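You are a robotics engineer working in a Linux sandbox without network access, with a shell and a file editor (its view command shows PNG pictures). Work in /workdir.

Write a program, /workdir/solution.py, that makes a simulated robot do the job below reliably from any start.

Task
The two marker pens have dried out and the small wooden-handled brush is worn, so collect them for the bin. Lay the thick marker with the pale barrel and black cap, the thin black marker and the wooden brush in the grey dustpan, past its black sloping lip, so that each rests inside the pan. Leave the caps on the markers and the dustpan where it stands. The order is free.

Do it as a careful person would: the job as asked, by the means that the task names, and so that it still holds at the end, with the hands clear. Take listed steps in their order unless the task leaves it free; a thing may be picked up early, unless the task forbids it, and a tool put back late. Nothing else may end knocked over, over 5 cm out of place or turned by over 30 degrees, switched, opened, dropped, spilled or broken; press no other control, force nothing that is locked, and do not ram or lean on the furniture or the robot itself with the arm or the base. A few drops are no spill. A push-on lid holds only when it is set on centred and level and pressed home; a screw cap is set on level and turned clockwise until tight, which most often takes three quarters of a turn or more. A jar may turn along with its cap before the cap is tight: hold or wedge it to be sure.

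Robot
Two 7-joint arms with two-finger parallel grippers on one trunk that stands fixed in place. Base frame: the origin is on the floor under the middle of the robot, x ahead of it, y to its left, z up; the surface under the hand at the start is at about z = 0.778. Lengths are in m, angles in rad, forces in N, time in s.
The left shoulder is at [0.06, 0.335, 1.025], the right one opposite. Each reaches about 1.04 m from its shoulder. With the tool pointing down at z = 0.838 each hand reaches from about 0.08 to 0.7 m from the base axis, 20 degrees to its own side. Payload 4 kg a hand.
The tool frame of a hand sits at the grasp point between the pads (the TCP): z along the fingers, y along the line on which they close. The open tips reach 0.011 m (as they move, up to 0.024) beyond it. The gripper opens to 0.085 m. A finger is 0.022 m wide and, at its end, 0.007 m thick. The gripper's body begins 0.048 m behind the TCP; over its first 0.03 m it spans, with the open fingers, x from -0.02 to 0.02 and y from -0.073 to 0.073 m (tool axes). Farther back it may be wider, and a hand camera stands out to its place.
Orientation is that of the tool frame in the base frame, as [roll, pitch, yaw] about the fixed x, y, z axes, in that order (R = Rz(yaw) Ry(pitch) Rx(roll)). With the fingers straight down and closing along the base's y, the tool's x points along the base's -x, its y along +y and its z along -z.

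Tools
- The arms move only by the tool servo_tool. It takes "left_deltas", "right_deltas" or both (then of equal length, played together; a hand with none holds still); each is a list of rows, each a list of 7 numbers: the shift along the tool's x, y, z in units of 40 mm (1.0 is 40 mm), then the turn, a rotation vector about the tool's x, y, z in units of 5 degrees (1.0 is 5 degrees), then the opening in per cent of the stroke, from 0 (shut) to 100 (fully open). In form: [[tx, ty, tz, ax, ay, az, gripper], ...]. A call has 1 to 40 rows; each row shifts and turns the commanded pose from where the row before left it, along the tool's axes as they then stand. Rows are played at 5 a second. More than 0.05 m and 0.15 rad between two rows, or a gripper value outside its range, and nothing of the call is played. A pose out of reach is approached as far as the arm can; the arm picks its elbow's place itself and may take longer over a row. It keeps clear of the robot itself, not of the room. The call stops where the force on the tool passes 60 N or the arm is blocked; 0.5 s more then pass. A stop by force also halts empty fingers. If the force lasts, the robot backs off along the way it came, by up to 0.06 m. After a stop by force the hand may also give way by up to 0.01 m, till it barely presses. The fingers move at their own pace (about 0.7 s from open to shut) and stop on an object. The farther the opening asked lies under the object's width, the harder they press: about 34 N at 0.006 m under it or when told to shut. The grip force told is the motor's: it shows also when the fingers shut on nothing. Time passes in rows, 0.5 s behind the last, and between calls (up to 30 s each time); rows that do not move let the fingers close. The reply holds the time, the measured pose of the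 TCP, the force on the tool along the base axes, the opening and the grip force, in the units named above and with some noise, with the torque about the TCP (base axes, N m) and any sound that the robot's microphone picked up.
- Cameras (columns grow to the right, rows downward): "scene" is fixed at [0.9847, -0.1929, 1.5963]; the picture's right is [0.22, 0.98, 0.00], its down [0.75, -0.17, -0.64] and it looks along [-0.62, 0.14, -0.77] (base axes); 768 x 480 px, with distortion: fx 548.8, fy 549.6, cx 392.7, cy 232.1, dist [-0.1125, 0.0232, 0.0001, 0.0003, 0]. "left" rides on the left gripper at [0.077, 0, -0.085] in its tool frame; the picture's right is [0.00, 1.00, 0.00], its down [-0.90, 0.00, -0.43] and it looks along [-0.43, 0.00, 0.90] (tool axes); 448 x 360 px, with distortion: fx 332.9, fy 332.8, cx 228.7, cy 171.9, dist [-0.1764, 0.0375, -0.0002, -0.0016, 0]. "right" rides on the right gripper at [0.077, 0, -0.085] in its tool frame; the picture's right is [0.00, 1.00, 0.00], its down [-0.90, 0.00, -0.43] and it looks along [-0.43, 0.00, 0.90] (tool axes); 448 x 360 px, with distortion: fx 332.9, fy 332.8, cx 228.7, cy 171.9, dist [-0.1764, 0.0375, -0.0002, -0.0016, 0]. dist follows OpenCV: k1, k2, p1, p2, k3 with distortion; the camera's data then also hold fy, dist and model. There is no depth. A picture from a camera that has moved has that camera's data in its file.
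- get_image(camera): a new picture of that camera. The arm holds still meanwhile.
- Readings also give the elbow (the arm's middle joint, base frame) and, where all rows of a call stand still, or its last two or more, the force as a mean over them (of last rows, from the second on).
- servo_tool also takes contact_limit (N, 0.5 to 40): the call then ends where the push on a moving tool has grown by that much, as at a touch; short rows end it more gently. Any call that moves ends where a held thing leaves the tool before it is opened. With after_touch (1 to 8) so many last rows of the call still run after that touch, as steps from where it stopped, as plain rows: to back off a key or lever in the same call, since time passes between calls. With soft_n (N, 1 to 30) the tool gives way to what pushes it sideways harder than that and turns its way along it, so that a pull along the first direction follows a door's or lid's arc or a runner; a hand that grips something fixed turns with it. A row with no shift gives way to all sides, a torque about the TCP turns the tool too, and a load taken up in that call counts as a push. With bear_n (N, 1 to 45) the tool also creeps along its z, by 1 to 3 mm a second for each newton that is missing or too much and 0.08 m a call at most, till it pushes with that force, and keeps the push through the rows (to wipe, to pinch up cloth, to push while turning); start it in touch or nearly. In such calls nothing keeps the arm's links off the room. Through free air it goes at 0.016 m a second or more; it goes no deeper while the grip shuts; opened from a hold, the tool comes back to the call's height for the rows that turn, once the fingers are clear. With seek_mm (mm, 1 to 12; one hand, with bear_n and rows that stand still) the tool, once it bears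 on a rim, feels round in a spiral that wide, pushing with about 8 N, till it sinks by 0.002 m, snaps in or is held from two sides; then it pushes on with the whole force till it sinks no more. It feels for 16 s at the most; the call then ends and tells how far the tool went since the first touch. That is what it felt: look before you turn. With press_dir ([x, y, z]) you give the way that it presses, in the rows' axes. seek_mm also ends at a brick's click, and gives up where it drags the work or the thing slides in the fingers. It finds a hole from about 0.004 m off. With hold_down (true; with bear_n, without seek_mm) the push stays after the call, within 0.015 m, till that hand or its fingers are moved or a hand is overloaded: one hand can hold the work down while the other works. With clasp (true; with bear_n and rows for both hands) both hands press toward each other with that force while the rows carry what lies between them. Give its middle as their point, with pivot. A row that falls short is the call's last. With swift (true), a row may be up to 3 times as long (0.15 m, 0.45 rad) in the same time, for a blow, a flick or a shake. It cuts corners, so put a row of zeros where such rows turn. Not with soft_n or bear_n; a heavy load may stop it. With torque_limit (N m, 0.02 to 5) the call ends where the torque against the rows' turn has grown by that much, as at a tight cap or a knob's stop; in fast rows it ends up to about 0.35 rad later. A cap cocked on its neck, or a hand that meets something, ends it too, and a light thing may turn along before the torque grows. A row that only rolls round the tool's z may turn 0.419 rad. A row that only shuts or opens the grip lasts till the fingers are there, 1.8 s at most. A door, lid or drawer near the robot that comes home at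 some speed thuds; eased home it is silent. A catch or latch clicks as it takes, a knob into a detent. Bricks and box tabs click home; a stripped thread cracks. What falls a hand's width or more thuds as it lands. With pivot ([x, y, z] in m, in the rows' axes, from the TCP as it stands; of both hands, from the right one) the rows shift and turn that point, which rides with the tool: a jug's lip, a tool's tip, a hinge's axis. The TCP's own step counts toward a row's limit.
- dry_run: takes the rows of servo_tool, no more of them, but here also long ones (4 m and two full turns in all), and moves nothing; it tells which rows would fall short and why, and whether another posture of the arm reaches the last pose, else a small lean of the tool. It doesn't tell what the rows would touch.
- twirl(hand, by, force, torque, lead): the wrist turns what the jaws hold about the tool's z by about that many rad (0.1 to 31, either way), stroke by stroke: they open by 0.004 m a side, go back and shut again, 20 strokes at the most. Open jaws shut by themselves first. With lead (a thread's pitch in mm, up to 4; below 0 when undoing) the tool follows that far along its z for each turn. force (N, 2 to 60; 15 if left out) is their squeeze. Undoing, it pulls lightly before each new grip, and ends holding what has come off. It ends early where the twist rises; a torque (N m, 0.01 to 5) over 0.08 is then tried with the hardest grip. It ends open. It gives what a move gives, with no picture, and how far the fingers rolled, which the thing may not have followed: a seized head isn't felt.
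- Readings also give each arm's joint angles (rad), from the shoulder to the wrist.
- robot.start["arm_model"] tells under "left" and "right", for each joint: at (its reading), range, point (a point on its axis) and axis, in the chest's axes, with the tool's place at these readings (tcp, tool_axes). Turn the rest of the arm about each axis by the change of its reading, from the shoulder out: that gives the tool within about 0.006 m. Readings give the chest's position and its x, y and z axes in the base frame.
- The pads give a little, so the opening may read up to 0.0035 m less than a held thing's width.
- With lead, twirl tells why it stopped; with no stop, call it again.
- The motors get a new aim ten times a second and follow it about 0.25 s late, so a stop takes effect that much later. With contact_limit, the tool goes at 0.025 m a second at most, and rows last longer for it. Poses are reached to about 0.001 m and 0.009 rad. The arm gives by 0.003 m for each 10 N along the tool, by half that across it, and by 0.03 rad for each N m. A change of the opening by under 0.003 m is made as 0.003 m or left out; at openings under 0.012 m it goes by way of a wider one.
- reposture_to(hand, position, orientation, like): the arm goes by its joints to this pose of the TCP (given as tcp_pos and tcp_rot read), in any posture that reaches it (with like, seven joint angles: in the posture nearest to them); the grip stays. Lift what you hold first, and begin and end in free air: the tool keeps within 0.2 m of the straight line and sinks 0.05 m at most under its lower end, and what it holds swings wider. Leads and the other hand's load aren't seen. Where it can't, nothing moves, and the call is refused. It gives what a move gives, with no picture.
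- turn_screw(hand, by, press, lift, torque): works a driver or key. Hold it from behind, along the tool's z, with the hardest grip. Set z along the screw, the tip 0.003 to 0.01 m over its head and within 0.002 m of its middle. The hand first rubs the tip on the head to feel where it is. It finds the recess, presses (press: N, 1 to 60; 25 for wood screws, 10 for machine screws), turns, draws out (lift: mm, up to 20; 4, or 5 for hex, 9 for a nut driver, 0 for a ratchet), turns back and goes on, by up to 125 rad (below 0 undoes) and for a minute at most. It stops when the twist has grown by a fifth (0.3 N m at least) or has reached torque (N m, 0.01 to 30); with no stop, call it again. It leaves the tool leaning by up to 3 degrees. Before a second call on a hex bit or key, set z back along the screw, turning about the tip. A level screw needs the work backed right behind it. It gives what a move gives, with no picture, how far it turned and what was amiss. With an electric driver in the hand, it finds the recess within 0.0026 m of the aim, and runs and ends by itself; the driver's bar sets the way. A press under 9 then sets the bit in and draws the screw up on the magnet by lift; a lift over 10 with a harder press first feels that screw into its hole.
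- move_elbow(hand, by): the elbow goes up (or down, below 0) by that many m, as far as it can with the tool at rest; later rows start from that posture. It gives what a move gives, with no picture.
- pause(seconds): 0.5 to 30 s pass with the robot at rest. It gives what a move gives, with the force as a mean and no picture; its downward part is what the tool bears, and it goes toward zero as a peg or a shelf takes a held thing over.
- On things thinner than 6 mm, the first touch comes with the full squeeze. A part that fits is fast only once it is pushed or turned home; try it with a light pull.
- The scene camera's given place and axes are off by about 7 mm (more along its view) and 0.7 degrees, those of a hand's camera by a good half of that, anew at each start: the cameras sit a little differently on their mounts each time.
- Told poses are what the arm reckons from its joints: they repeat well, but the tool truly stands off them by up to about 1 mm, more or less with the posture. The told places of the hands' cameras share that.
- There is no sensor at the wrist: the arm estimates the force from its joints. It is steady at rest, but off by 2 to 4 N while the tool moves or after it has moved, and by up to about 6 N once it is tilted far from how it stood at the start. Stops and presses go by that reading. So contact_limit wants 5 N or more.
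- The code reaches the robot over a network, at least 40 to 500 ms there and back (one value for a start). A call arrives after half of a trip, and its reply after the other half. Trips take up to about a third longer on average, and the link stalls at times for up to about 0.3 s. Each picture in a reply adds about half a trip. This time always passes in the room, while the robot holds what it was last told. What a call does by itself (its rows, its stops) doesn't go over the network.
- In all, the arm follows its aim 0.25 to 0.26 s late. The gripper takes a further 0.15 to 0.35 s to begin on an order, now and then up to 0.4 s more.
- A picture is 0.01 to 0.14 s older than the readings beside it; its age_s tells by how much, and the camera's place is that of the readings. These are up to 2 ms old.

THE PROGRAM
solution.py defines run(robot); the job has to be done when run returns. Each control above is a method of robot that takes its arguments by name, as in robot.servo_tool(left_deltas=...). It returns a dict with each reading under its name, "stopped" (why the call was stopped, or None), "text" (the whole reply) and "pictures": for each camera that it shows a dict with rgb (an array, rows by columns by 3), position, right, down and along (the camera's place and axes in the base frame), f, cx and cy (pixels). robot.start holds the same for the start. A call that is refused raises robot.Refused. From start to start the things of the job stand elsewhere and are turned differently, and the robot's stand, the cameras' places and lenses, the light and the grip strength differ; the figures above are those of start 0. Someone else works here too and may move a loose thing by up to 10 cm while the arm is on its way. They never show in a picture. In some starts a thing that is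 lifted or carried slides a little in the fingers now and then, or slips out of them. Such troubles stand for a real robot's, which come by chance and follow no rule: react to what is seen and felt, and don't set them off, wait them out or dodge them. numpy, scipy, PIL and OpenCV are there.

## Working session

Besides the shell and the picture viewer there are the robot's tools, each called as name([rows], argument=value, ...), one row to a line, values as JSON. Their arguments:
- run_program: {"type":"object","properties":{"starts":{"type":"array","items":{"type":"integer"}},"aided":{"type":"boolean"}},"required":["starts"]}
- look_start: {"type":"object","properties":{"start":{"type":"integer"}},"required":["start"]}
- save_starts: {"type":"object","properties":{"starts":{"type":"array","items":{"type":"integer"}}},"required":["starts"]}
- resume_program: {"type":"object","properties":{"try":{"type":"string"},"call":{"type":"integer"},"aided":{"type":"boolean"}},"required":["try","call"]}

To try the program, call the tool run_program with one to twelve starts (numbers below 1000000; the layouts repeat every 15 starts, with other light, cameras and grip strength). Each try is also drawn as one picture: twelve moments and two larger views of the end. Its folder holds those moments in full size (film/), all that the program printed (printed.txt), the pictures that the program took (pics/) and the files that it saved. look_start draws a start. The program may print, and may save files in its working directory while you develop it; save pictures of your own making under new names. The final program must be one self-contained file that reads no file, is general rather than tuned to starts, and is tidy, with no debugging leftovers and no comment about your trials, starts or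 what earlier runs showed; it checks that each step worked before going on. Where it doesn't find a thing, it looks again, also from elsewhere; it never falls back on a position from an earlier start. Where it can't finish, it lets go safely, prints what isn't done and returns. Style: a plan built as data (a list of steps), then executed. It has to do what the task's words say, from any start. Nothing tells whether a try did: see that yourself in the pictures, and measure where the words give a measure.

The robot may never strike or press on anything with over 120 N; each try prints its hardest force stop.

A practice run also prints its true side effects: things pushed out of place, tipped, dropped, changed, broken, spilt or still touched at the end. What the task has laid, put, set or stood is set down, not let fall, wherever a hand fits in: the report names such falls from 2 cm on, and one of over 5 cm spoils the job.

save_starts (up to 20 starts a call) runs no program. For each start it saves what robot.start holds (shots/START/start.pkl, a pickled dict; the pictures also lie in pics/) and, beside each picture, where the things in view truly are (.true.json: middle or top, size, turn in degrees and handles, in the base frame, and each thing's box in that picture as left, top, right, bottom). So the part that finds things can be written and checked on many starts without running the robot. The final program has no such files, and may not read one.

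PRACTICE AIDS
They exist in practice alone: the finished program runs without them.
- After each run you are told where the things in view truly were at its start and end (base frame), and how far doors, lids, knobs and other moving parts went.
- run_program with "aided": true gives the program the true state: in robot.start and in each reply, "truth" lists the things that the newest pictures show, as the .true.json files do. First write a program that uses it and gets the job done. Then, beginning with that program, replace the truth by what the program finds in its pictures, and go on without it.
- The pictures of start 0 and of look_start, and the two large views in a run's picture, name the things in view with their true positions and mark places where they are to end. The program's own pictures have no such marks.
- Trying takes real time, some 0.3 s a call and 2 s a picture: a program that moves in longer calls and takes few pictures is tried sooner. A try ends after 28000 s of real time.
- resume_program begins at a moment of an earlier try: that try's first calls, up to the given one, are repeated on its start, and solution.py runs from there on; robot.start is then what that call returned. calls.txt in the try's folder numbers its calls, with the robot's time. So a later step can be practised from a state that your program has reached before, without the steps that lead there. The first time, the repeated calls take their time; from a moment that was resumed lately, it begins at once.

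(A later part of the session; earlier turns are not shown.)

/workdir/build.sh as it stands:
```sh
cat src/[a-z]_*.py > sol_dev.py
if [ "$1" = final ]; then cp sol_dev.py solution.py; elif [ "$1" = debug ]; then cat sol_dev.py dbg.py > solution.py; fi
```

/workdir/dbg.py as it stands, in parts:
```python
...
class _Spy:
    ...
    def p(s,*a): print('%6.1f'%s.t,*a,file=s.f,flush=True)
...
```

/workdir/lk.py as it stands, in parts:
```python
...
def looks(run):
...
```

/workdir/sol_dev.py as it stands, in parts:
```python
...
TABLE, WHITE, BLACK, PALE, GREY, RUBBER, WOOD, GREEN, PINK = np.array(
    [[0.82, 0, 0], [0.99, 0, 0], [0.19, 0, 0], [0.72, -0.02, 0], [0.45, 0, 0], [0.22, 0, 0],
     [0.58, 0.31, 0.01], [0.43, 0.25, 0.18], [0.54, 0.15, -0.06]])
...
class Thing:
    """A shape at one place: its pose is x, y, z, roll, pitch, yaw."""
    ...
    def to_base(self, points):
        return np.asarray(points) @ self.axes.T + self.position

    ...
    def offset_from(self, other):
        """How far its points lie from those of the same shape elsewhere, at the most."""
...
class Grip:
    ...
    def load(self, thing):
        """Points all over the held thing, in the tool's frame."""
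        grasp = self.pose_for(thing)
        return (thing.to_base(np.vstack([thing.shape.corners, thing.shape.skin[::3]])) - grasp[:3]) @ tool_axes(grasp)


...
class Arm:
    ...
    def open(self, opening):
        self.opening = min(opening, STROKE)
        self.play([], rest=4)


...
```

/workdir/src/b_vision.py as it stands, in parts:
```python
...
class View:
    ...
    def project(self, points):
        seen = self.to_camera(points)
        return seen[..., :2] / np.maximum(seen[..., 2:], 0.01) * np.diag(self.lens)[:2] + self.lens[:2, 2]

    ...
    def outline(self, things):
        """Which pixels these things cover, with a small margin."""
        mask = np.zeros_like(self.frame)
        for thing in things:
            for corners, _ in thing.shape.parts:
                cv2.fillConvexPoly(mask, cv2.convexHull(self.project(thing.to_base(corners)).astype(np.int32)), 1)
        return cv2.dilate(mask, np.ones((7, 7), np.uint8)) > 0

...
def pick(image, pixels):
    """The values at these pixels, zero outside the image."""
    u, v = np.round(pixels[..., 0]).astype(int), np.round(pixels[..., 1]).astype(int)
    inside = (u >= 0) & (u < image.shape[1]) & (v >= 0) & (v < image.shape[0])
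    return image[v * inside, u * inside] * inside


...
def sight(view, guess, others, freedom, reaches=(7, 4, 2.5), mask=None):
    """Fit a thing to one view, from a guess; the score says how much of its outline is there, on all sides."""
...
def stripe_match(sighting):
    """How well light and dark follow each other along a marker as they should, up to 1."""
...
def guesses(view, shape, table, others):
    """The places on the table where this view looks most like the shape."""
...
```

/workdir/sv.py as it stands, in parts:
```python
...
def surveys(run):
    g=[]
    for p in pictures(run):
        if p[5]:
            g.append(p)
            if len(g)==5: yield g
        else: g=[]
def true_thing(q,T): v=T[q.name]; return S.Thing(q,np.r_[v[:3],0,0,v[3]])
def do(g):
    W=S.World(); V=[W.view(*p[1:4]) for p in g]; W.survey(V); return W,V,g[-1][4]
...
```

View /workdir/v/a.png

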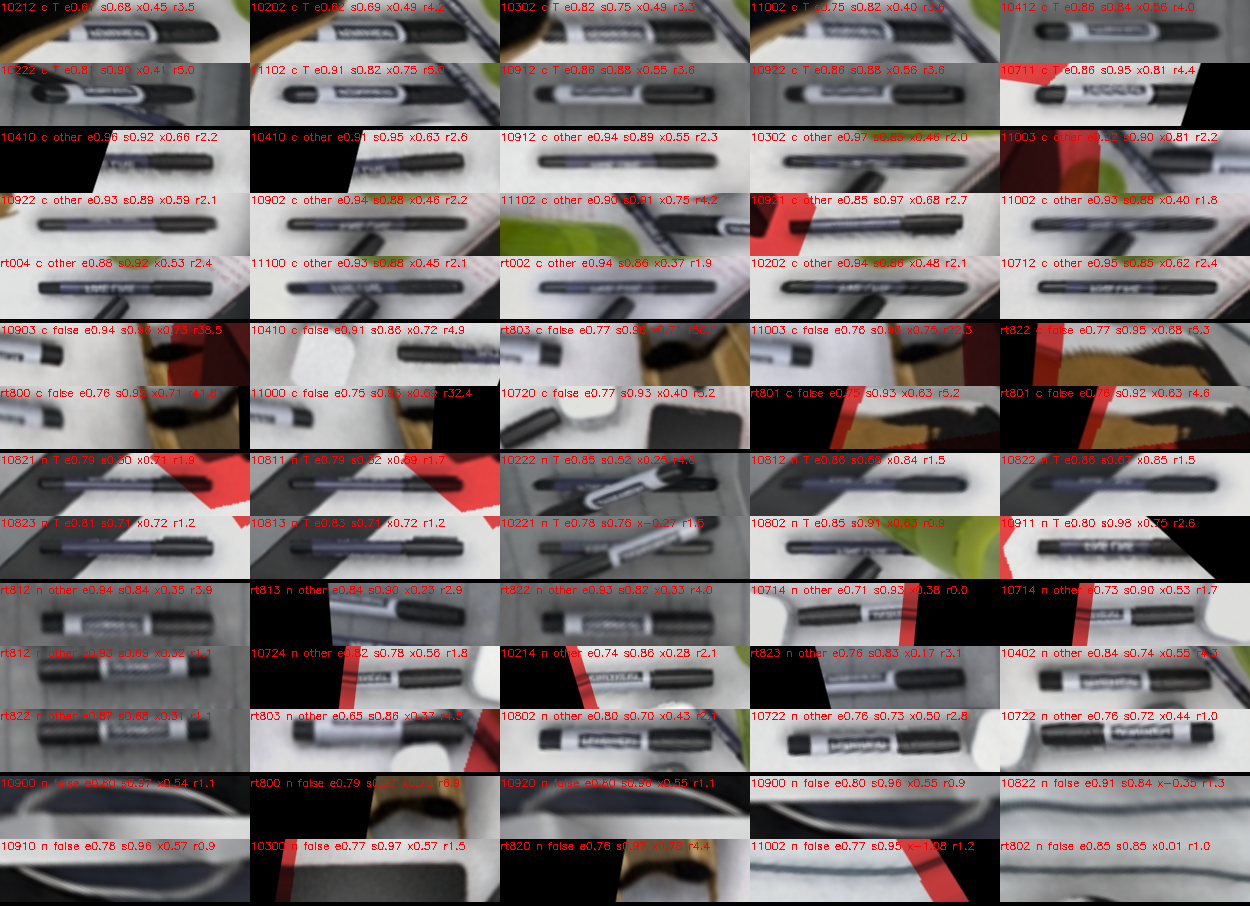

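```bash
cd /workdir && cat > t7.py <<'E'
from sv import *
import lk
from multiprocessing import Pool
X,Y=np.meshgrid(np.arange(-.09,.0901,.001),np.arange(-.018,.0181,.001))
def fpatch(v,t,O):
    P=v.project(t.to_base(np.stack([X,Y,0*X],-1))).astype('f4')
    can=np.zeros(v.frame.shape,'f4')+np.float32(S.TABLE[0])
    parts=[(o.to_base(c),col) for o in O for c,col in o.shape.parts]
    for c,col in sorted(parts,key=lambda p:p[0][:,2].max()): cv2.fillConvexPoly(can,cv2.convexHull(v.project(c).astype('i4')),float(col[0]))
    return np.dstack([cv2.remap(v.colour,P[...,0],P[...,1],cv2.INTER_LINEAR),S.pick(v.clear&~v.outline([o for o in O if o.shape in S.TALL]),P),S.pick(can,P)]).astype('f2')
def rows_of(tag,W,V,T,guess=True):
    rows=[]; O=[t for t in W.things.values() if not t.shape.stripe]
    for q,o in ((S.THICK,S.THIN),(S.THIN,S.THICK)):
        if q.name not in T or o.name not in T: continue
        tt,ot=true_thing(q,T),true_thing(o,T)
        for vi,v in enumerate(V):
            for gi,gs in enumerate([tt,S.Thing(q,ot.pose)]+(list(S.guesses(v,q,W.table,O)) if guess else [])):
                s=S.sight(v,gs,O,S.UNSURE)
                if s.score==0 or s.edges.visible<.4: continue
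                st=S.stripe_match(s); d=lambda t:np.linalg.norm((s.thing.position-t.position)[:2])
                lab='T' if gi==0 else 't' if s.thing.offset_from(tt)<.02 else 'flip' if d(tt)<.03 else 'other' if d(ot)<.03 else 'false'
                if lab=='T' or s.score/st>.55: rows.append(dict(tag=tag+(vi,),cam=v.camera,q=q.name,lab=lab,edge=s.score/st,stripe=st,expl=s.edges.explained,vis=s.edges.visible,P=fpatch(v,s.thing,O),pose=s.thing.pose,off=s.thing.offset_from(tt),dist=np.linalg.norm(v.position-s.thing.position)))
    return rows
def one(a):
    cv2.setNumThreads(1)
    run,k=a
    if k>=0:
        W,V,T=do(list(surveys(run))[k]); return rows_of((run,k),W,V,T)
    rows=[]
    for n,(i,cam,T,make) in enumerate(lk.looks(run)):
        W,V,h=make()
        rows+=[r for r in rows_of((run,-i),W,[V],T,n%5==0) if not (h and (h.shape.name==r['q'])==(r['lab'] in 'Ttflip') and r['lab']!='false')]
    return rows
if __name__=='__main__':
    J=[(r[5:],k) for r in sorted(glob.glob('runs/00[89]*')) for k in range(-1,min(3,len(list(surveys(r[5:])))))]
    R=sum(Pool(2).map(one,J,1),[]); pickle.dump(R,open('feat.pkl','wb')); print(len(R))
E
sh build.sh; time python3 t7.py
```

```text
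3401
real	2m48.840s
user	5m22.384s
sys	0m1.493s
```

```bash
cd /workdir && cat > t8.py <<'E'
import pickle,numpy as np,cv2,warnings; warnings.simplefilter('ignore')
import sol_dev as S
R=pickle.load(open('feat.pkl','rb'))
X,Y=np.meshgrid(np.arange(-.09,.0901,.001),np.arange(-.018,.0181,.001))
np.set_printoptions(precision=2,suppress=True,linewidth=220)
def Z(r,x0,x1,y0,y1,ch=0):
    P=r['P'].astype('f4'); m=(X>=x0)&(X<=x1)&(Y>=y0-1e-6)&(Y<=y1+1e-6); k=m&(P[...,3]>0)
    return P[k][:,ch] if k.sum()>.3*m.sum() else np.array([np.nan])
def feats(r):
    f={}
    f['edge']=r['edge']; f['stripe']=r['stripe']; f['expl']=r['expl']
    f['tail']=np.median(Z(r,-.065,-.055,-.002,.002)); f['cap']=np.median(Z(r,.026,.062,-.002,.002))
    f['bar50']=np.median(Z(r,-.047,.015,-.002,.002)); f['bar80']=np.percentile(Z(r,-.047,.015,-.002,.002),80)
    f['collar']=np.median(Z(r,-.048,-.041,-.002,.002))
    f['warm']=np.mean(abs(Z(r,-.065,.065,-.002,.002,1)))
    s=[np.median(Z(r,-.065,.065,a,a+.003)/Z(r,-.065,.065,a,a+.003,4)) for a in (-.016,.013)]
    f['sidemin']=np.nanmin(s); f['sidemax']=np.nanmax(s)
    return f
def im(r,t=''):
    P=r['P'].astype('f4'); i=np.clip(P[...,:3]@np.linalg.inv(S.OPPONENT).T*220,0,255)[:,:,::-1]*np.where(P[...,3:4]>0,1,[.3,.3,1])
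    i=cv2.resize(i.astype('u1'),(250,51)); i=np.pad(i,((11,0),(0,0),(0,0))); cv2.putText(i,'%s %d %d %s %s e%.2f %s'%(r['tag'][0][-3:],*r['tag'][1:],r['q'][3],r['lab'],r['edge'],t),(0,9),0,.35,(0,255,255)); return i
def sheet(groups):
    rows=[]
    for ims in groups:
        while len(ims)%5: ims.append(ims[0]*0)
        for i in range(0,len(ims),5): rows.append(np.hstack(ims[i:i+5]))
        rows.append(rows[-1][:4]*0+255)
    cv2.imwrite('v/a.png',np.vstack(rows))
if __name__=='__main__':
  for r in R: r['f']=feats(r)
  for q in ('thick marker','thin marker'):
    print(q)
    for k in R[0]['f']:
        print('%8s'%k,*['%s %s'%(lab,np.nanpercentile([r['f'][k] for r in R if r['q']==q and r['lab']==lab and (lab!='T' or r['off']<.012)],[1,5,50,95,99])) for lab in ('T','flip','other','false')])
E
python3 t8.py
```

```text
thick marker
    edge T [0.59 0.72 0.9  1.   1.  ] flip [0.55 0.56 0.63 0.83 0.97] other [0.56 0.58 0.84 0.96 0.97] false [0.55 0.56 0.61 0.83 0.95]
  stripe T [0.54 0.7  0.96 0.99 0.99] flip [0.3  0.3  0.3  0.91 0.94] other [0.3  0.31 0.81 0.93 0.97] false [0.3  0.3  0.57 0.94 0.97]
    expl T [0.34 0.41 0.62 0.86 0.88] flip [-0.82 -0.68  0.18  0.61  0.65] other [-0.45  0.03  0.5   0.72  0.79] false [-1.03 -0.18  0.51  0.74  0.82]
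    tail T [0.11 0.13 0.2  0.37 0.47] flip [0.12 0.15 0.23 0.33 0.34] other [0.12 0.15 0.22 0.33 0.73] false [0.03 0.06 0.37 1.01 1.02]
     cap T [0.13 0.15 0.22 0.34 0.37] flip [0.1  0.11 0.54 0.98 1.03] other [0.14 0.17 0.23 0.38 0.51] false [0.02 0.06 0.21 0.81 1.02]
   bar50 T [0.31 0.38 0.53 0.81 0.85] flip [0.25 0.27 0.42 0.75 0.88] other [0.18 0.22 0.36 0.51 0.72] false [0.06 0.08 0.47 0.98 1.04]
   bar80 T [0.44 0.49 0.67 0.87 0.89] flip [0.4  0.5  0.68 0.86 0.95] other [0.25 0.31 0.48 0.64 0.78] false [0.07 0.11 0.64 1.01 1.06]
  collar T [0.3  0.39 0.77 0.92 0.97] flip [0.16 0.17 0.27 0.61 0.72] other [0.17 0.2  0.33 0.47 0.66] false [0.03 0.06 0.41 0.97 1.02]
    warm T [0.01 0.02 0.04 0.07 0.08] flip [0.01 0.02 0.04 0.06 0.07] other [0.01 0.01 0.04 0.07 0.08] false [0.   0.   0.02 0.14 0.22]
 sidemin T [0.53 0.66 0.87 1.14 1.3 ] flip [0.65 0.76 0.92 1.04 1.22] other [0.48 0.59 0.97 1.12 1.22] false [0.11 0.13 0.72 1.13 1.24]
 sidemax T [0.73 0.79 1.04 1.27 1.4 ] flip [0.83 0.9  1.05 1.21 1.25] other [0.63 0.85 1.02 1.23 1.32] false [0.41 0.56 1.04 1.23 1.26]
thin marker
    edge T [0.68 0.78 0.97 1.   1.  ] flip [0.56 0.59 0.94 1.   1.  ] other [0.56 0.58 0.76 0.92 0.98] false [0.55 0.56 0.7  0.87 0.92]
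  stripe T [0.31 0.55 0.95 0.98 0.99] flip [0.3  0.3  0.9  0.96 0.97] other [0.3  0.3  0.53 0.83 0.9 ] false [0.3  0.3  0.39 0.94 0.98]
    expl T [0.03 0.35 0.75 0.87 0.9 ] flip [-0.12 -0.04  0.64  0.82  0.85] other [-0.29 -0.17  0.31  0.66  0.75] false [-1.89 -1.31 -0.24  0.65  0.78]
    tail T [0.11 0.13 0.2  0.33 0.34] flip [0.11 0.12 0.22 0.5  0.71] other [0.1  0.11 0.19 0.49 0.58] false [0.03 0.1  0.41 0.52 1.01]
     cap T [0.12 0.14 0.21 0.29 0.36] flip [0.13 0.16 0.33 0.43 0.49] other [0.1  0.13 0.22 0.63 0.8 ] false [0.04 0.09 0.41 0.61 0.82]
   bar50 T [0.18 0.25 0.37 0.48 0.52] flip [0.15 0.19 0.29 0.48 0.53] other [0.19 0.34 0.52 0.73 0.8 ] false [0.06 0.1  0.4  0.5  0.7 ]
   bar80 T [0.21 0.28 0.49 0.64 0.66] flip [0.19 0.28 0.43 0.67 0.74] other [0.4  0.44 0.64 0.83 0.87] false [0.07 0.13 0.47 0.75 0.91]
  collar T [0.22 0.24 0.34 0.45 0.49] flip [0.12 0.15 0.23 0.46 0.75] other [0.1  0.16 0.72 0.93 0.99] false [0.03 0.09 0.4  0.52 0.97]
    warm T [0.02 0.02 0.04 0.07 0.08] flip [0.01 0.02 0.04 0.07 0.08] other [0.01 0.02 0.03 0.06 0.07] false [0.   0.01 0.04 0.1  0.16]
 sidemin T [0.48 0.61 0.98 1.15 1.28] flip [0.63 0.8  0.97 1.2  1.28] other [0.5  0.65 0.88 1.07 1.17] false [0.12 0.21 0.95 1.15 1.2 ]
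 sidemax T [0.48 0.81 1.04 1.25 1.44] flip [0.82 0.93 1.04 1.31 1.42] other [0.76 0.83 1.07 1.22 1.31] false [0.47 0.77 1.07 1.28 1.48]
```

```bash
cd /workdir && cat > t9.py <<'E'
from t8 import *
def f2(r):
    f=feats(r); g={}
    dark=np.nanmax([f['tail'],f['cap']])
    col=np.percentile(Z(r,-.050,-.036,-.002,.002),70)
    g['dark']=dark; g['col/dark']=col/dark; g['col/cap']=col/f['cap']; g['col-dark']=col-dark;g['tail/cap']=f['tail']/f['cap']
    g['col2']=np.percentile(Z(r,.008,.018,-.002,.002),70)/f['cap']
    g['cols']=np.nanmean([g['col/cap'],g['col2']])
    g['lab/cap']=np.median(Z(r,-.03,.004,-.002,.002))/f['cap']
    s=[np.median(Z(r,.026,.062,a,a+.003)) for a in (-.016,.013)]
    g['cap/side']=f['cap']/np.nanmax(s)
    return g
for r in R: r['f']=f2(r)
for q in ('thick marker','thin marker'):
    print(q)
    for k in R[0]['f']:
        print('%8s'%k,*['%s %s'%(lab,np.nanpercentile([r['f'][k] for r in R if r['q']==q and r['lab']==lab and (lab!='T' or r['off']<.012) and (lab=='T' or r['edge']>.7)],[1,5,50,95,99])) for lab in ('T','flip','other','false')])
sel=lambda q,lab,k,sg:[im(r,'%.2f'%r['f'][k]) for r in sorted([r for r in R if r['q'][3]==q and r['lab']==lab and np.isfinite(r['f'][k]) and (lab=='T' or r['edge']>.7)],key=lambda r:sg*r['f'][k])[:15]]
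sheet([sel('c','T','col/dark',1),sel('c','other','col/dark',-1),sel('n','T','col/dark',-1),sel('c','false','col/dark',-1)])
E
python3 t9.py
```

```text
thick marker
    dark T [0.14 0.15 0.24 0.38 0.47] flip [0.18 0.2  0.33 1.03 1.07] other [0.16 0.18 0.25 0.35 0.43] false [0.02 0.04 0.23 1.01 1.11]
col/dark T [1.58 1.97 3.22 4.56 4.83] flip [0.37 0.37 1.06 3.52 3.93] other [0.56 0.61 1.37 2.13 2.39] false [0.51 0.54 1.2  5.6  6.14]
 col/cap T [2.11 2.52 3.84 5.17 5.41] flip [0.37 0.37 0.66 3.28 4.84] other [0.56 0.6  1.57 2.22 2.5 ] false [ 0.51  0.54  3.42 44.81 66.71]
col-dark T [0.22 0.37 0.54 0.67 0.72] flip [-0.47 -0.43  0.02  0.6   0.61] other [-0.18 -0.14  0.1   0.27  0.31] false [-0.49 -0.47  0.04  0.69  0.73]
tail/cap T [0.49 0.54 0.89 2.11 2.74] flip [0.18 0.2  0.34 1.52 1.52] other [0.51 0.55 0.93 1.57 1.7 ] false [ 0.2   0.22  2.37 12.9  25.87]
    col2 T [2.15 2.34 2.9  4.4  4.45] flip [0.75 0.83 1.33 2.85 4.12] other [1.08 1.16 1.54 2.34 2.88] false [ 0.63  0.72  2.19 26.17 49.5 ]
    cols T [2.15 2.44 3.43 4.63 4.79] flip [0.71 0.72 0.85 2.97 4.46] other [0.87 0.93 1.57 2.16 2.87] false [ 0.62  0.71  2.96 32.97 53.15]
 lab/cap T [1.25 1.67 2.65 3.43 3.61] flip [0.8  0.82 1.01 2.99 3.01] other [0.75 0.8  1.93 2.47 3.23] false [ 0.61  0.64  3.59 31.95 62.9 ]
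cap/side T [0.22 0.25 0.38 0.67 0.77] flip [0.32 0.36 0.53 1.   1.01] other [0.17 0.22 0.28 0.44 0.87] false [0.04 0.06 0.24 1.   1.01]
thin marker
    dark T [0.14 0.16 0.23 0.33 0.37] flip [0.13 0.17 0.33 0.45 0.54] other [0.11 0.14 0.22 0.54 0.62] false [0.03 0.16 0.44 0.55 0.73]
col/dark T [0.89 1.09 1.46 2.22 2.48] flip [0.35 0.49 0.7  2.15 3.37] other [0.23 0.35 3.49 4.53 5.24] false [0.28 0.62 1.03 1.31 5.3 ]
 col/cap T [0.88 1.12 1.67 2.47 2.66] flip [0.47 0.51 0.69 1.72 3.32] other [0.23 0.35 3.88 5.26 5.63] false [0.28 0.62 1.07 2.38 4.17]
col-dark T [-0.05  0.02  0.1   0.27  0.32] flip [-0.35 -0.22 -0.1   0.23  0.37] other [-0.41 -0.33  0.53  0.64  0.71] false [-0.27 -0.14  0.01  0.12  0.44]
tail/cap T [0.46 0.54 0.97 1.6  1.68] flip [0.44 0.48 0.7  1.1  1.47] other [0.22 0.31 0.83 1.56 1.84] false [0.34 0.59 0.95 1.5  2.58]
    col2 T [1.02 1.25 1.66 2.64 4.87] flip [1.01 1.04 1.3  2.92 3.88] other [1.   1.06 2.97 4.26 4.32] false [0.31 0.79 1.08 1.54 2.77]
    cols T [1.02 1.2  1.71 2.44 3.83] flip [0.76 0.86 1.   1.96 3.58] other [0.62 0.71 3.48 4.43 4.85] false [0.46 0.79 1.08 1.89 2.81]
 lab/cap T [0.83 1.09 2.03 2.99 3.94] flip [0.71 0.72 0.9  2.31 2.93] other [0.53 0.82 2.53 3.58 3.75] false [0.22 0.59 0.96 1.6  3.14]
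cap/side T [0.22 0.23 0.28 0.49 0.62] flip [0.31 0.33 0.39 0.81 1.39] other [0.2  0.23 0.38 0.71 1.14] false [0.1  0.2  0.5  0.71 1.  ]
```

View /workdir/v/a.png

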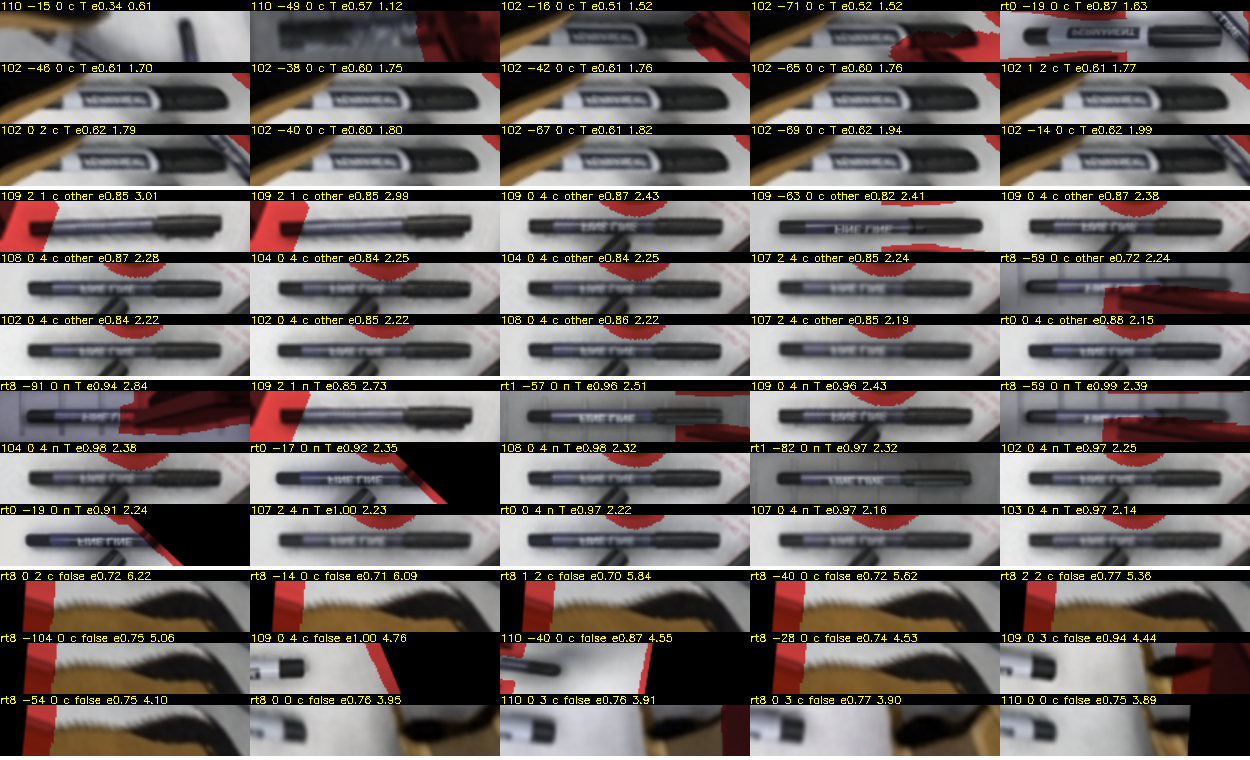

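```bash
cd /workdir && cat > t9.py <<'E'
from t8 import *
B={'c':[(-.066,-.055,-.15,.2),(-.05,-.037,.37,.85),(-.03,.004,.15,.7)],'n':[(-.067,-.058,-.12,.12),(-.05,-.037,.04,.28),(-.03,.004,.06,.45)]}
def f2(r):
    g={}; P=r['P'].astype('f4'); pc=lambda a,b:np.percentile(Z(r,a,b,-.002,.002),60)
    cap=pc(.026,.062); tail=pc(-.066,-.056); dark=np.nanmin([cap,tail]) if np.isnan(cap) else cap
    out=lambda v,lo,hi:max(lo-v,v-hi,0) if np.isfinite(v) else .01
    g['cap']=out(dark,.1,.36)
    for k,(a,b,lo,hi) in enumerate(B[r['q'][3]]): g['z%d'%k]=out(pc(a,b)-dark,lo,hi)
    s=[np.median(Z(r,-.065,.065,a,a+.003)/Z(r,-.065,.065,a,a+.003,4)) for a in (-.016,.013)]
    g['side']=out(np.nanmin(s),.55,9)/2
    g['warm']=out(np.percentile(Z(r,-.065,.065,-.012,.012,1),70),-1,.06)
    L=np.where(P[...,3]>0,P[...,0],np.nan)[6:-6,40:110]; g['body']=out(np.nanpercentile(np.nanmax(L,0)-np.nanmin(L,0),30)/np.nanmean(L),.25,9)/2
    g['sum']=sum(g.values()); g['like']=max(.3,1-2.5*g['sum']); g['score']=g['like']*r['edge']
    return g
for r in R: r['f']=f2(r)
for q in ('thick marker','thin marker'):
    print(q)
    for k in R[0]['f']:
        print('%8s'%k,*['%s %s'%(lab,np.nanpercentile([r['f'][k] for r in R if r['q']==q and r['lab']==lab and (lab!='T' or r['off']<.012) and (lab=='T' or r['edge']>.7)],[1,5,50,95,99])) for lab in ('T','flip','other','false')])
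def why(r): return '%.2f '%r['f']['score']+' '.join('%s%.0f'%(k[:2],100*v) for k,v in list(r['f'].items())[:7] if v>.015)
def uniq(rs):
    seen=set(); out=[]
    for r in rs:
        k=(r['tag'][0],r['cam'],tuple(np.round(r['pose'][:2]/.02)),round(r['dist'],1))
        if k not in seen: out.append(r); seen.add(k)
    return out
sel=lambda q,lab,k,sg,n:[im(r,why(r)) for r in uniq(sorted([r for r in R if r['q'][3]==q and r['lab']==lab],key=lambda r:sg*r['f'][k]))[:n]]
sheet([sel(q,l,'score',s,n) for q in 'cn' for l,s,n in (('T',1,15),('other',-1,10),('false',-1,10))])
E
python3 t9.py
```

```text
thick marker
     cap T [0.   0.   0.   0.01 0.03] flip [0.   0.   0.   0.67 0.71] other [0.   0.   0.   0.02 0.11] false [0.   0.   0.   0.65 0.67]
      z0 T [0.   0.   0.   0.01 0.1 ] flip [0.   0.   0.   0.65 0.72] other [0.   0.   0.   0.01 0.09] false [0.   0.   0.01 0.63 0.66]
      z1 T [0.   0.   0.   0.01 0.12] flip [0.   0.   0.37 0.85 0.86] other [0.01 0.01 0.26 0.54 0.6 ] false [0.   0.   0.02 0.83 0.89]
      z2 T [0.   0.   0.   0.   0.02] flip [0.   0.   0.   0.31 0.35] other [0.   0.   0.   0.21 0.24] false [0.   0.   0.   0.25 0.3 ]
    side T [0.   0.   0.   0.   0.01] flip [0. 0. 0. 0. 0.] other [0.   0.   0.   0.   0.04] false [0.   0.   0.   0.09 0.14]
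    warm T [0. 0. 0. 0. 0.] flip [0. 0. 0. 0. 0.] other [0. 0. 0. 0. 0.] false [0.   0.   0.   0.15 0.18]
    body T [0.   0.   0.   0.   0.04] flip [0.   0.   0.   0.01 0.09] other [0.  0.  0.  0.  0.1] false [0.   0.   0.   0.11 0.12]
     sum T [0.   0.   0.   0.07 0.28] flip [0.   0.02 0.37 2.41 2.51] other [0.03 0.1  0.26 0.76 1.01] false [0.   0.02 0.33 2.36 2.46]
    like T [0.35 0.81 1.   1.   1.  ] flip [0.3  0.3  0.3  0.95 0.99] other [0.3  0.3  0.35 0.76 0.94] false [0.3  0.3  0.3  0.95 1.  ]
   score T [0.24 0.57 0.89 0.99 1.  ] flip [0.21 0.22 0.29 0.75 0.8 ] other [0.21 0.22 0.3  0.63 0.84] false [0.21 0.21 0.24 0.79 0.89]
thin marker
     cap T [0.   0.   0.   0.   0.03] flip [0.   0.   0.   0.13 0.16] other [0.   0.   0.   0.24 0.37] false [0.   0.   0.08 0.24 0.36]
      z0 T [0.   0.   0.   0.02 0.03] flip [0.   0.   0.   0.12 0.17] other [0.   0.   0.   0.28 0.44] false [0.   0.   0.   0.09 0.28]
      z1 T [0.   0.   0.   0.04 0.08] flip [0.   0.   0.15 0.3  0.39] other [0.   0.01 0.24 0.44 0.56] false [0.   0.   0.05 0.25 0.35]
      z2 T [0.   0.   0.   0.05 0.15] flip [0.   0.   0.08 0.18 0.3 ] other [0.   0.   0.   0.16 0.28] false [0.   0.   0.07 0.23 0.5 ]
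    side T [0.   0.   0.   0.   0.03] flip [0. 0. 0. 0. 0.] other [0.   0.   0.   0.   0.01] false [0.   0.   0.   0.13 0.19]
    warm T [0.   0.   0.   0.   0.01] flip [0. 0. 0. 0. 0.] other [0. 0. 0. 0. 0.] false [0.   0.   0.   0.   0.02]
    body T [0.   0.   0.   0.   0.07] flip [0. 0. 0. 0. 0.] other [0.   0.   0.   0.   0.04] false [0.   0.   0.   0.   0.07]
     sum T [0.  0.  0.  0.1 0.3] flip [0.   0.01 0.24 0.72 0.85] other [0.01 0.02 0.25 1.12 1.53] false [0.   0.04 0.21 0.76 1.46]
    like T [0.3  0.74 1.   1.   1.  ] flip [0.3  0.3  0.4  0.98 1.  ] other [0.3  0.3  0.37 0.95 0.97] false [0.3  0.3  0.46 0.91 1.  ]
   score T [0.29 0.61 0.95 1.   1.  ] flip [0.23 0.25 0.35 0.89 0.95] other [0.21 0.22 0.3  0.78 0.91] false [0.21 0.21 0.36 0.72 0.81]
```

View /workdir/v/a.png

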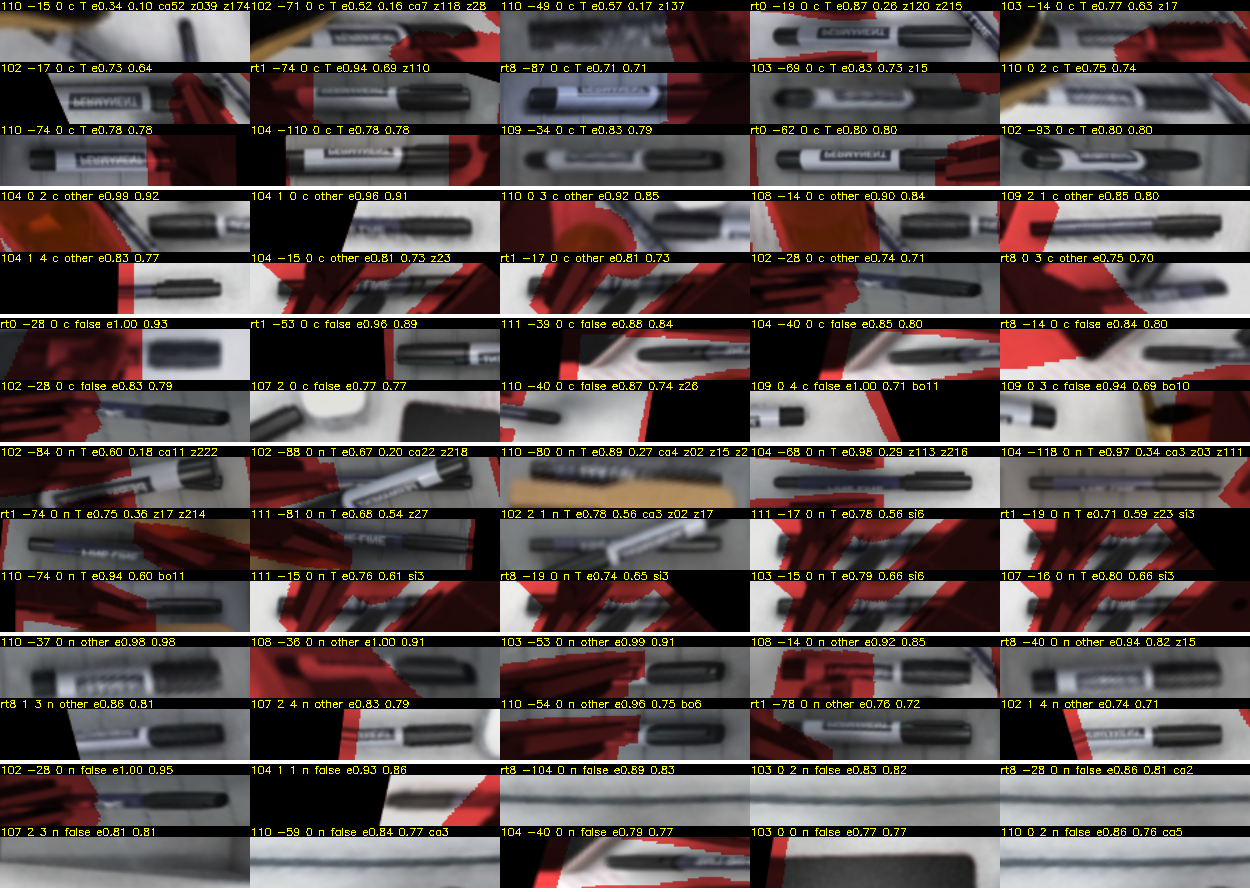

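```bash
cd /workdir && cat > t9.py <<'E'
from t8 import *
import sys
SIDES=[(-.065,.065,-.014,.25,9),(-.065,.065,.014,.25,9),(.026,.062,0,-9,.4),(-.066,-.057,0,-9,.55)]
B={'c':SIDES+[(-.05,-.037,0,.85,1.6),(-.03,.004,0,.55,1.4)],'n':SIDES+[(-.05,-.037,0,.15,.7),(-.03,.004,0,.15,.9)]}
def f2(r):
    g={}; P=r['P'].astype('f4')
    dark=np.nanpercentile(np.r_[Z(r,.026,.062,-.003,.003),Z(r,-.066,-.057,-.003,.003)],25)
    out=lambda v,lo,hi:max(lo-v,v-hi,0) if np.isfinite(v) else .04
    tot=0
    for k,(a,b,y,lo,hi) in enumerate(B[r['q'][3]]):
        g['z%d'%k]=v=np.log((np.percentile(Z(r,a,b,y-.003,y+.003),65)+.1)/(dark+.1)); tot+=out(v,lo,hi)
    g['dark']=dark; tot+=3*out(dark,.08,.3)
    g['warm']=np.percentile(Z(r,-.065,.065,-.014,.014,1),70); tot+=3*out(g['warm'],-1,.06)
    g['sum']=tot; g['like']=max(.3,1-tot); g['score']=g['like']*r['edge']; g['ev']=(g['score']-.5)*r['vis']**2
    return g
for r in R: r['f']=f2(r)
for q in ('thick marker','thin marker'):
    print(q)
    for k in R[0]['f']:
        print('%8s'%k,*['%s %s'%(lab,np.nanpercentile([r['f'][k] for r in R if r['q']==q and r['lab']==lab and (lab!='T' or r['off']<.012) and (lab=='T' or r['edge']>.7)],[1,5,50,95,99])) for lab in ('T','flip','other','false')])
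def why(r): return '%.2f '%r['f']['score']+' '.join('%.0f'%(10*v) for k,v in list(r['f'].items())[:6]).replace('nan','-')
def uniq(rs):
    seen=set(); out=[]
    for r in rs:
        k=(r['tag'][0],r['cam'],tuple(np.round(r['pose'][:2]/.02)),round(r['dist'],1))
        if k not in seen: out.append(r); seen.add(k)
    return out
sel=lambda q,lab,k,sg,n:[im(r,why(r)) for r in uniq(sorted([r for r in R if r['q'][3]==q and r['lab']==lab],key=lambda r:sg*r['f'][k]))[:n]]
sheet([sel(q,l,'ev' if s<0 else 'score',s,n) for q in 'cn' for l,s,n in (('T',1,10),('other',-1,10),('false',-1,10))])
E
python3 t9.py
```

```text
thick marker
      z0 T [0.48 0.55 0.79 1.23 1.31] flip [-0.27 -0.18  0.75  1.25  1.28] other [0.62 0.84 1.17 1.32 1.41] false [-0.01  0.18  1.29  1.99  2.17]
      z1 T [0.52 0.61 0.9  1.41 1.46] flip [-0.09 -0.05  0.75  1.03  1.04] other [0.65 0.8  1.14 1.31 1.46] false [-0.05  0.1   1.14  1.99  2.19]
      z2 T [0.04 0.05 0.17 0.46 0.53] flip [0.   0.   0.18 1.05 1.05] other [0.04 0.05 0.15 0.42 0.5 ] false [0.01 0.01 0.09 0.45 0.7 ]
      z3 T [-0.19 -0.15  0.1   0.6   0.87] flip [-1.35 -1.25  0.13  0.42  0.45] other [-0.2  -0.06  0.11  0.4   0.44] false [-1.24 -1.2   0.21  1.33  1.52]
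      z4 T [0.81 0.98 1.18 1.32 1.39] flip [-0.54 -0.47  0.21  1.22  1.29] other [-0.2  -0.09  0.42  0.64  0.73] false [-0.55 -0.46  0.44  2.11  2.22]
      z5 T [0.6  0.73 0.93 1.15 1.22] flip [-0.17 -0.14  0.8   0.98  0.98] other [0.03 0.15 0.64 0.82 1.02] false [-0.21 -0.1   1.04  2.08  2.22]
    dark T [0.12 0.13 0.16 0.24 0.28] flip [0.14 0.15 0.18 1.03 1.06] other [0.13 0.15 0.19 0.25 0.29] false [0.01 0.02 0.17 0.82 1.01]
    warm T [-0.05 -0.04 -0.01  0.    0.01] flip [-0.02 -0.02 -0.01  0.    0.04] other [-0.05 -0.04 -0.    0.    0.01] false [-0.04 -0.02  0.    0.24  0.27]
     sum T [0.   0.   0.   0.25 0.44] flip [0.02 0.08 0.68 4.85 5.05] other [0.08 0.13 0.42 1.3  1.5 ] false [0.   0.07 0.6  3.38 4.7 ]
    like T [0.56 0.75 1.   1.   1.  ] flip [0.3  0.3  0.32 0.92 0.98] other [0.3  0.3  0.58 0.87 0.92] false [0.3  0.3  0.4  0.93 1.  ]
   score T [0.33 0.5  0.88 0.98 1.  ] flip [0.21 0.22 0.29 0.73 0.8 ] other [0.22 0.23 0.5  0.7  0.82] false [0.21 0.21 0.29 0.84 0.91]
      ev T [-0.13 -0.01  0.36  0.48  0.49] flip [-0.29 -0.28 -0.07  0.2   0.29] other [-0.28 -0.26  0.    0.17  0.21] false [-0.29 -0.27 -0.06  0.13  0.17]
thin marker
      z0 T [0.58 0.7  1.16 1.29 1.4 ] flip [0.34 0.57 0.98 1.15 1.24] other [0.49 0.61 0.85 1.3  1.34] false [0.1  0.43 0.65 1.28 1.55]
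      z1 T [0.5  0.6  1.12 1.31 1.45] flip [0.46 0.56 1.01 1.16 1.24] other [0.44 0.53 0.89 1.34 1.44] false [0.22 0.45 0.64 1.26 1.57]
      z2 T [0.03 0.05 0.13 0.4  0.48] flip [0.09 0.15 0.28 0.56 0.73] other [0.03 0.05 0.2  0.85 1.02] false [0.03 0.06 0.18 0.42 1.06]
      z3 T [-0.07 -0.06  0.15  0.44  0.49] flip [-0.22 -0.16 -0.    0.45  0.77] other [-0.22 -0.15  0.07  0.41  0.48] false [-0.28 -0.05  0.15  0.53  0.83]
      z4 T [0.22 0.27 0.46 0.67 0.76] flip [-0.27 -0.23 -0.01  0.77  0.96] other [-0.23 -0.12  1.15  1.32  1.41] false [-0.7  -0.09  0.16  0.74  1.12]
      z5 T [0.18 0.34 0.68 0.99 1.17] flip [-0.02  0.06  0.28  0.82  0.9 ] other [0.34 0.62 0.86 1.03 1.1 ] false [-0.48 -0.07  0.16  0.73  1.13]
    dark T [0.1  0.12 0.18 0.22 0.24] flip [0.1  0.14 0.22 0.28 0.31] other [0.1  0.11 0.16 0.24 0.27] false [0.02 0.09 0.4  0.45 0.47]
    warm T [-0.05 -0.04 -0.01  0.01  0.02] flip [-0.05 -0.04 -0.01  0.    0.01] other [-0.05 -0.04 -0.01 -0.    0.02] false [-0.07 -0.06 -0.01  0.04  0.1 ]
     sum T [0.   0.   0.   0.25 0.6 ] flip [0.   0.   0.21 0.58 0.72] other [0.08 0.12 0.49 0.83 1.05] false [0.   0.09 0.37 0.91 1.61]
    like T [0.42 0.75 1.   1.   1.  ] flip [0.3  0.42 0.79 1.   1.  ] other [0.3  0.3  0.51 0.88 0.92] false [0.3  0.3  0.63 0.91 1.  ]
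   score T [0.36 0.63 0.96 1.   1.  ] flip [0.23 0.34 0.74 0.98 1.  ] other [0.21 0.23 0.42 0.74 0.84] false [0.21 0.22 0.5  0.7  0.75]
      ev T [-0.03  0.05  0.45  0.5   0.5 ] flip [-0.27 -0.15  0.22  0.48  0.5 ] other [-0.29 -0.27 -0.08  0.09  0.17] false [-0.28 -0.2  -0.    0.18  0.22]
```

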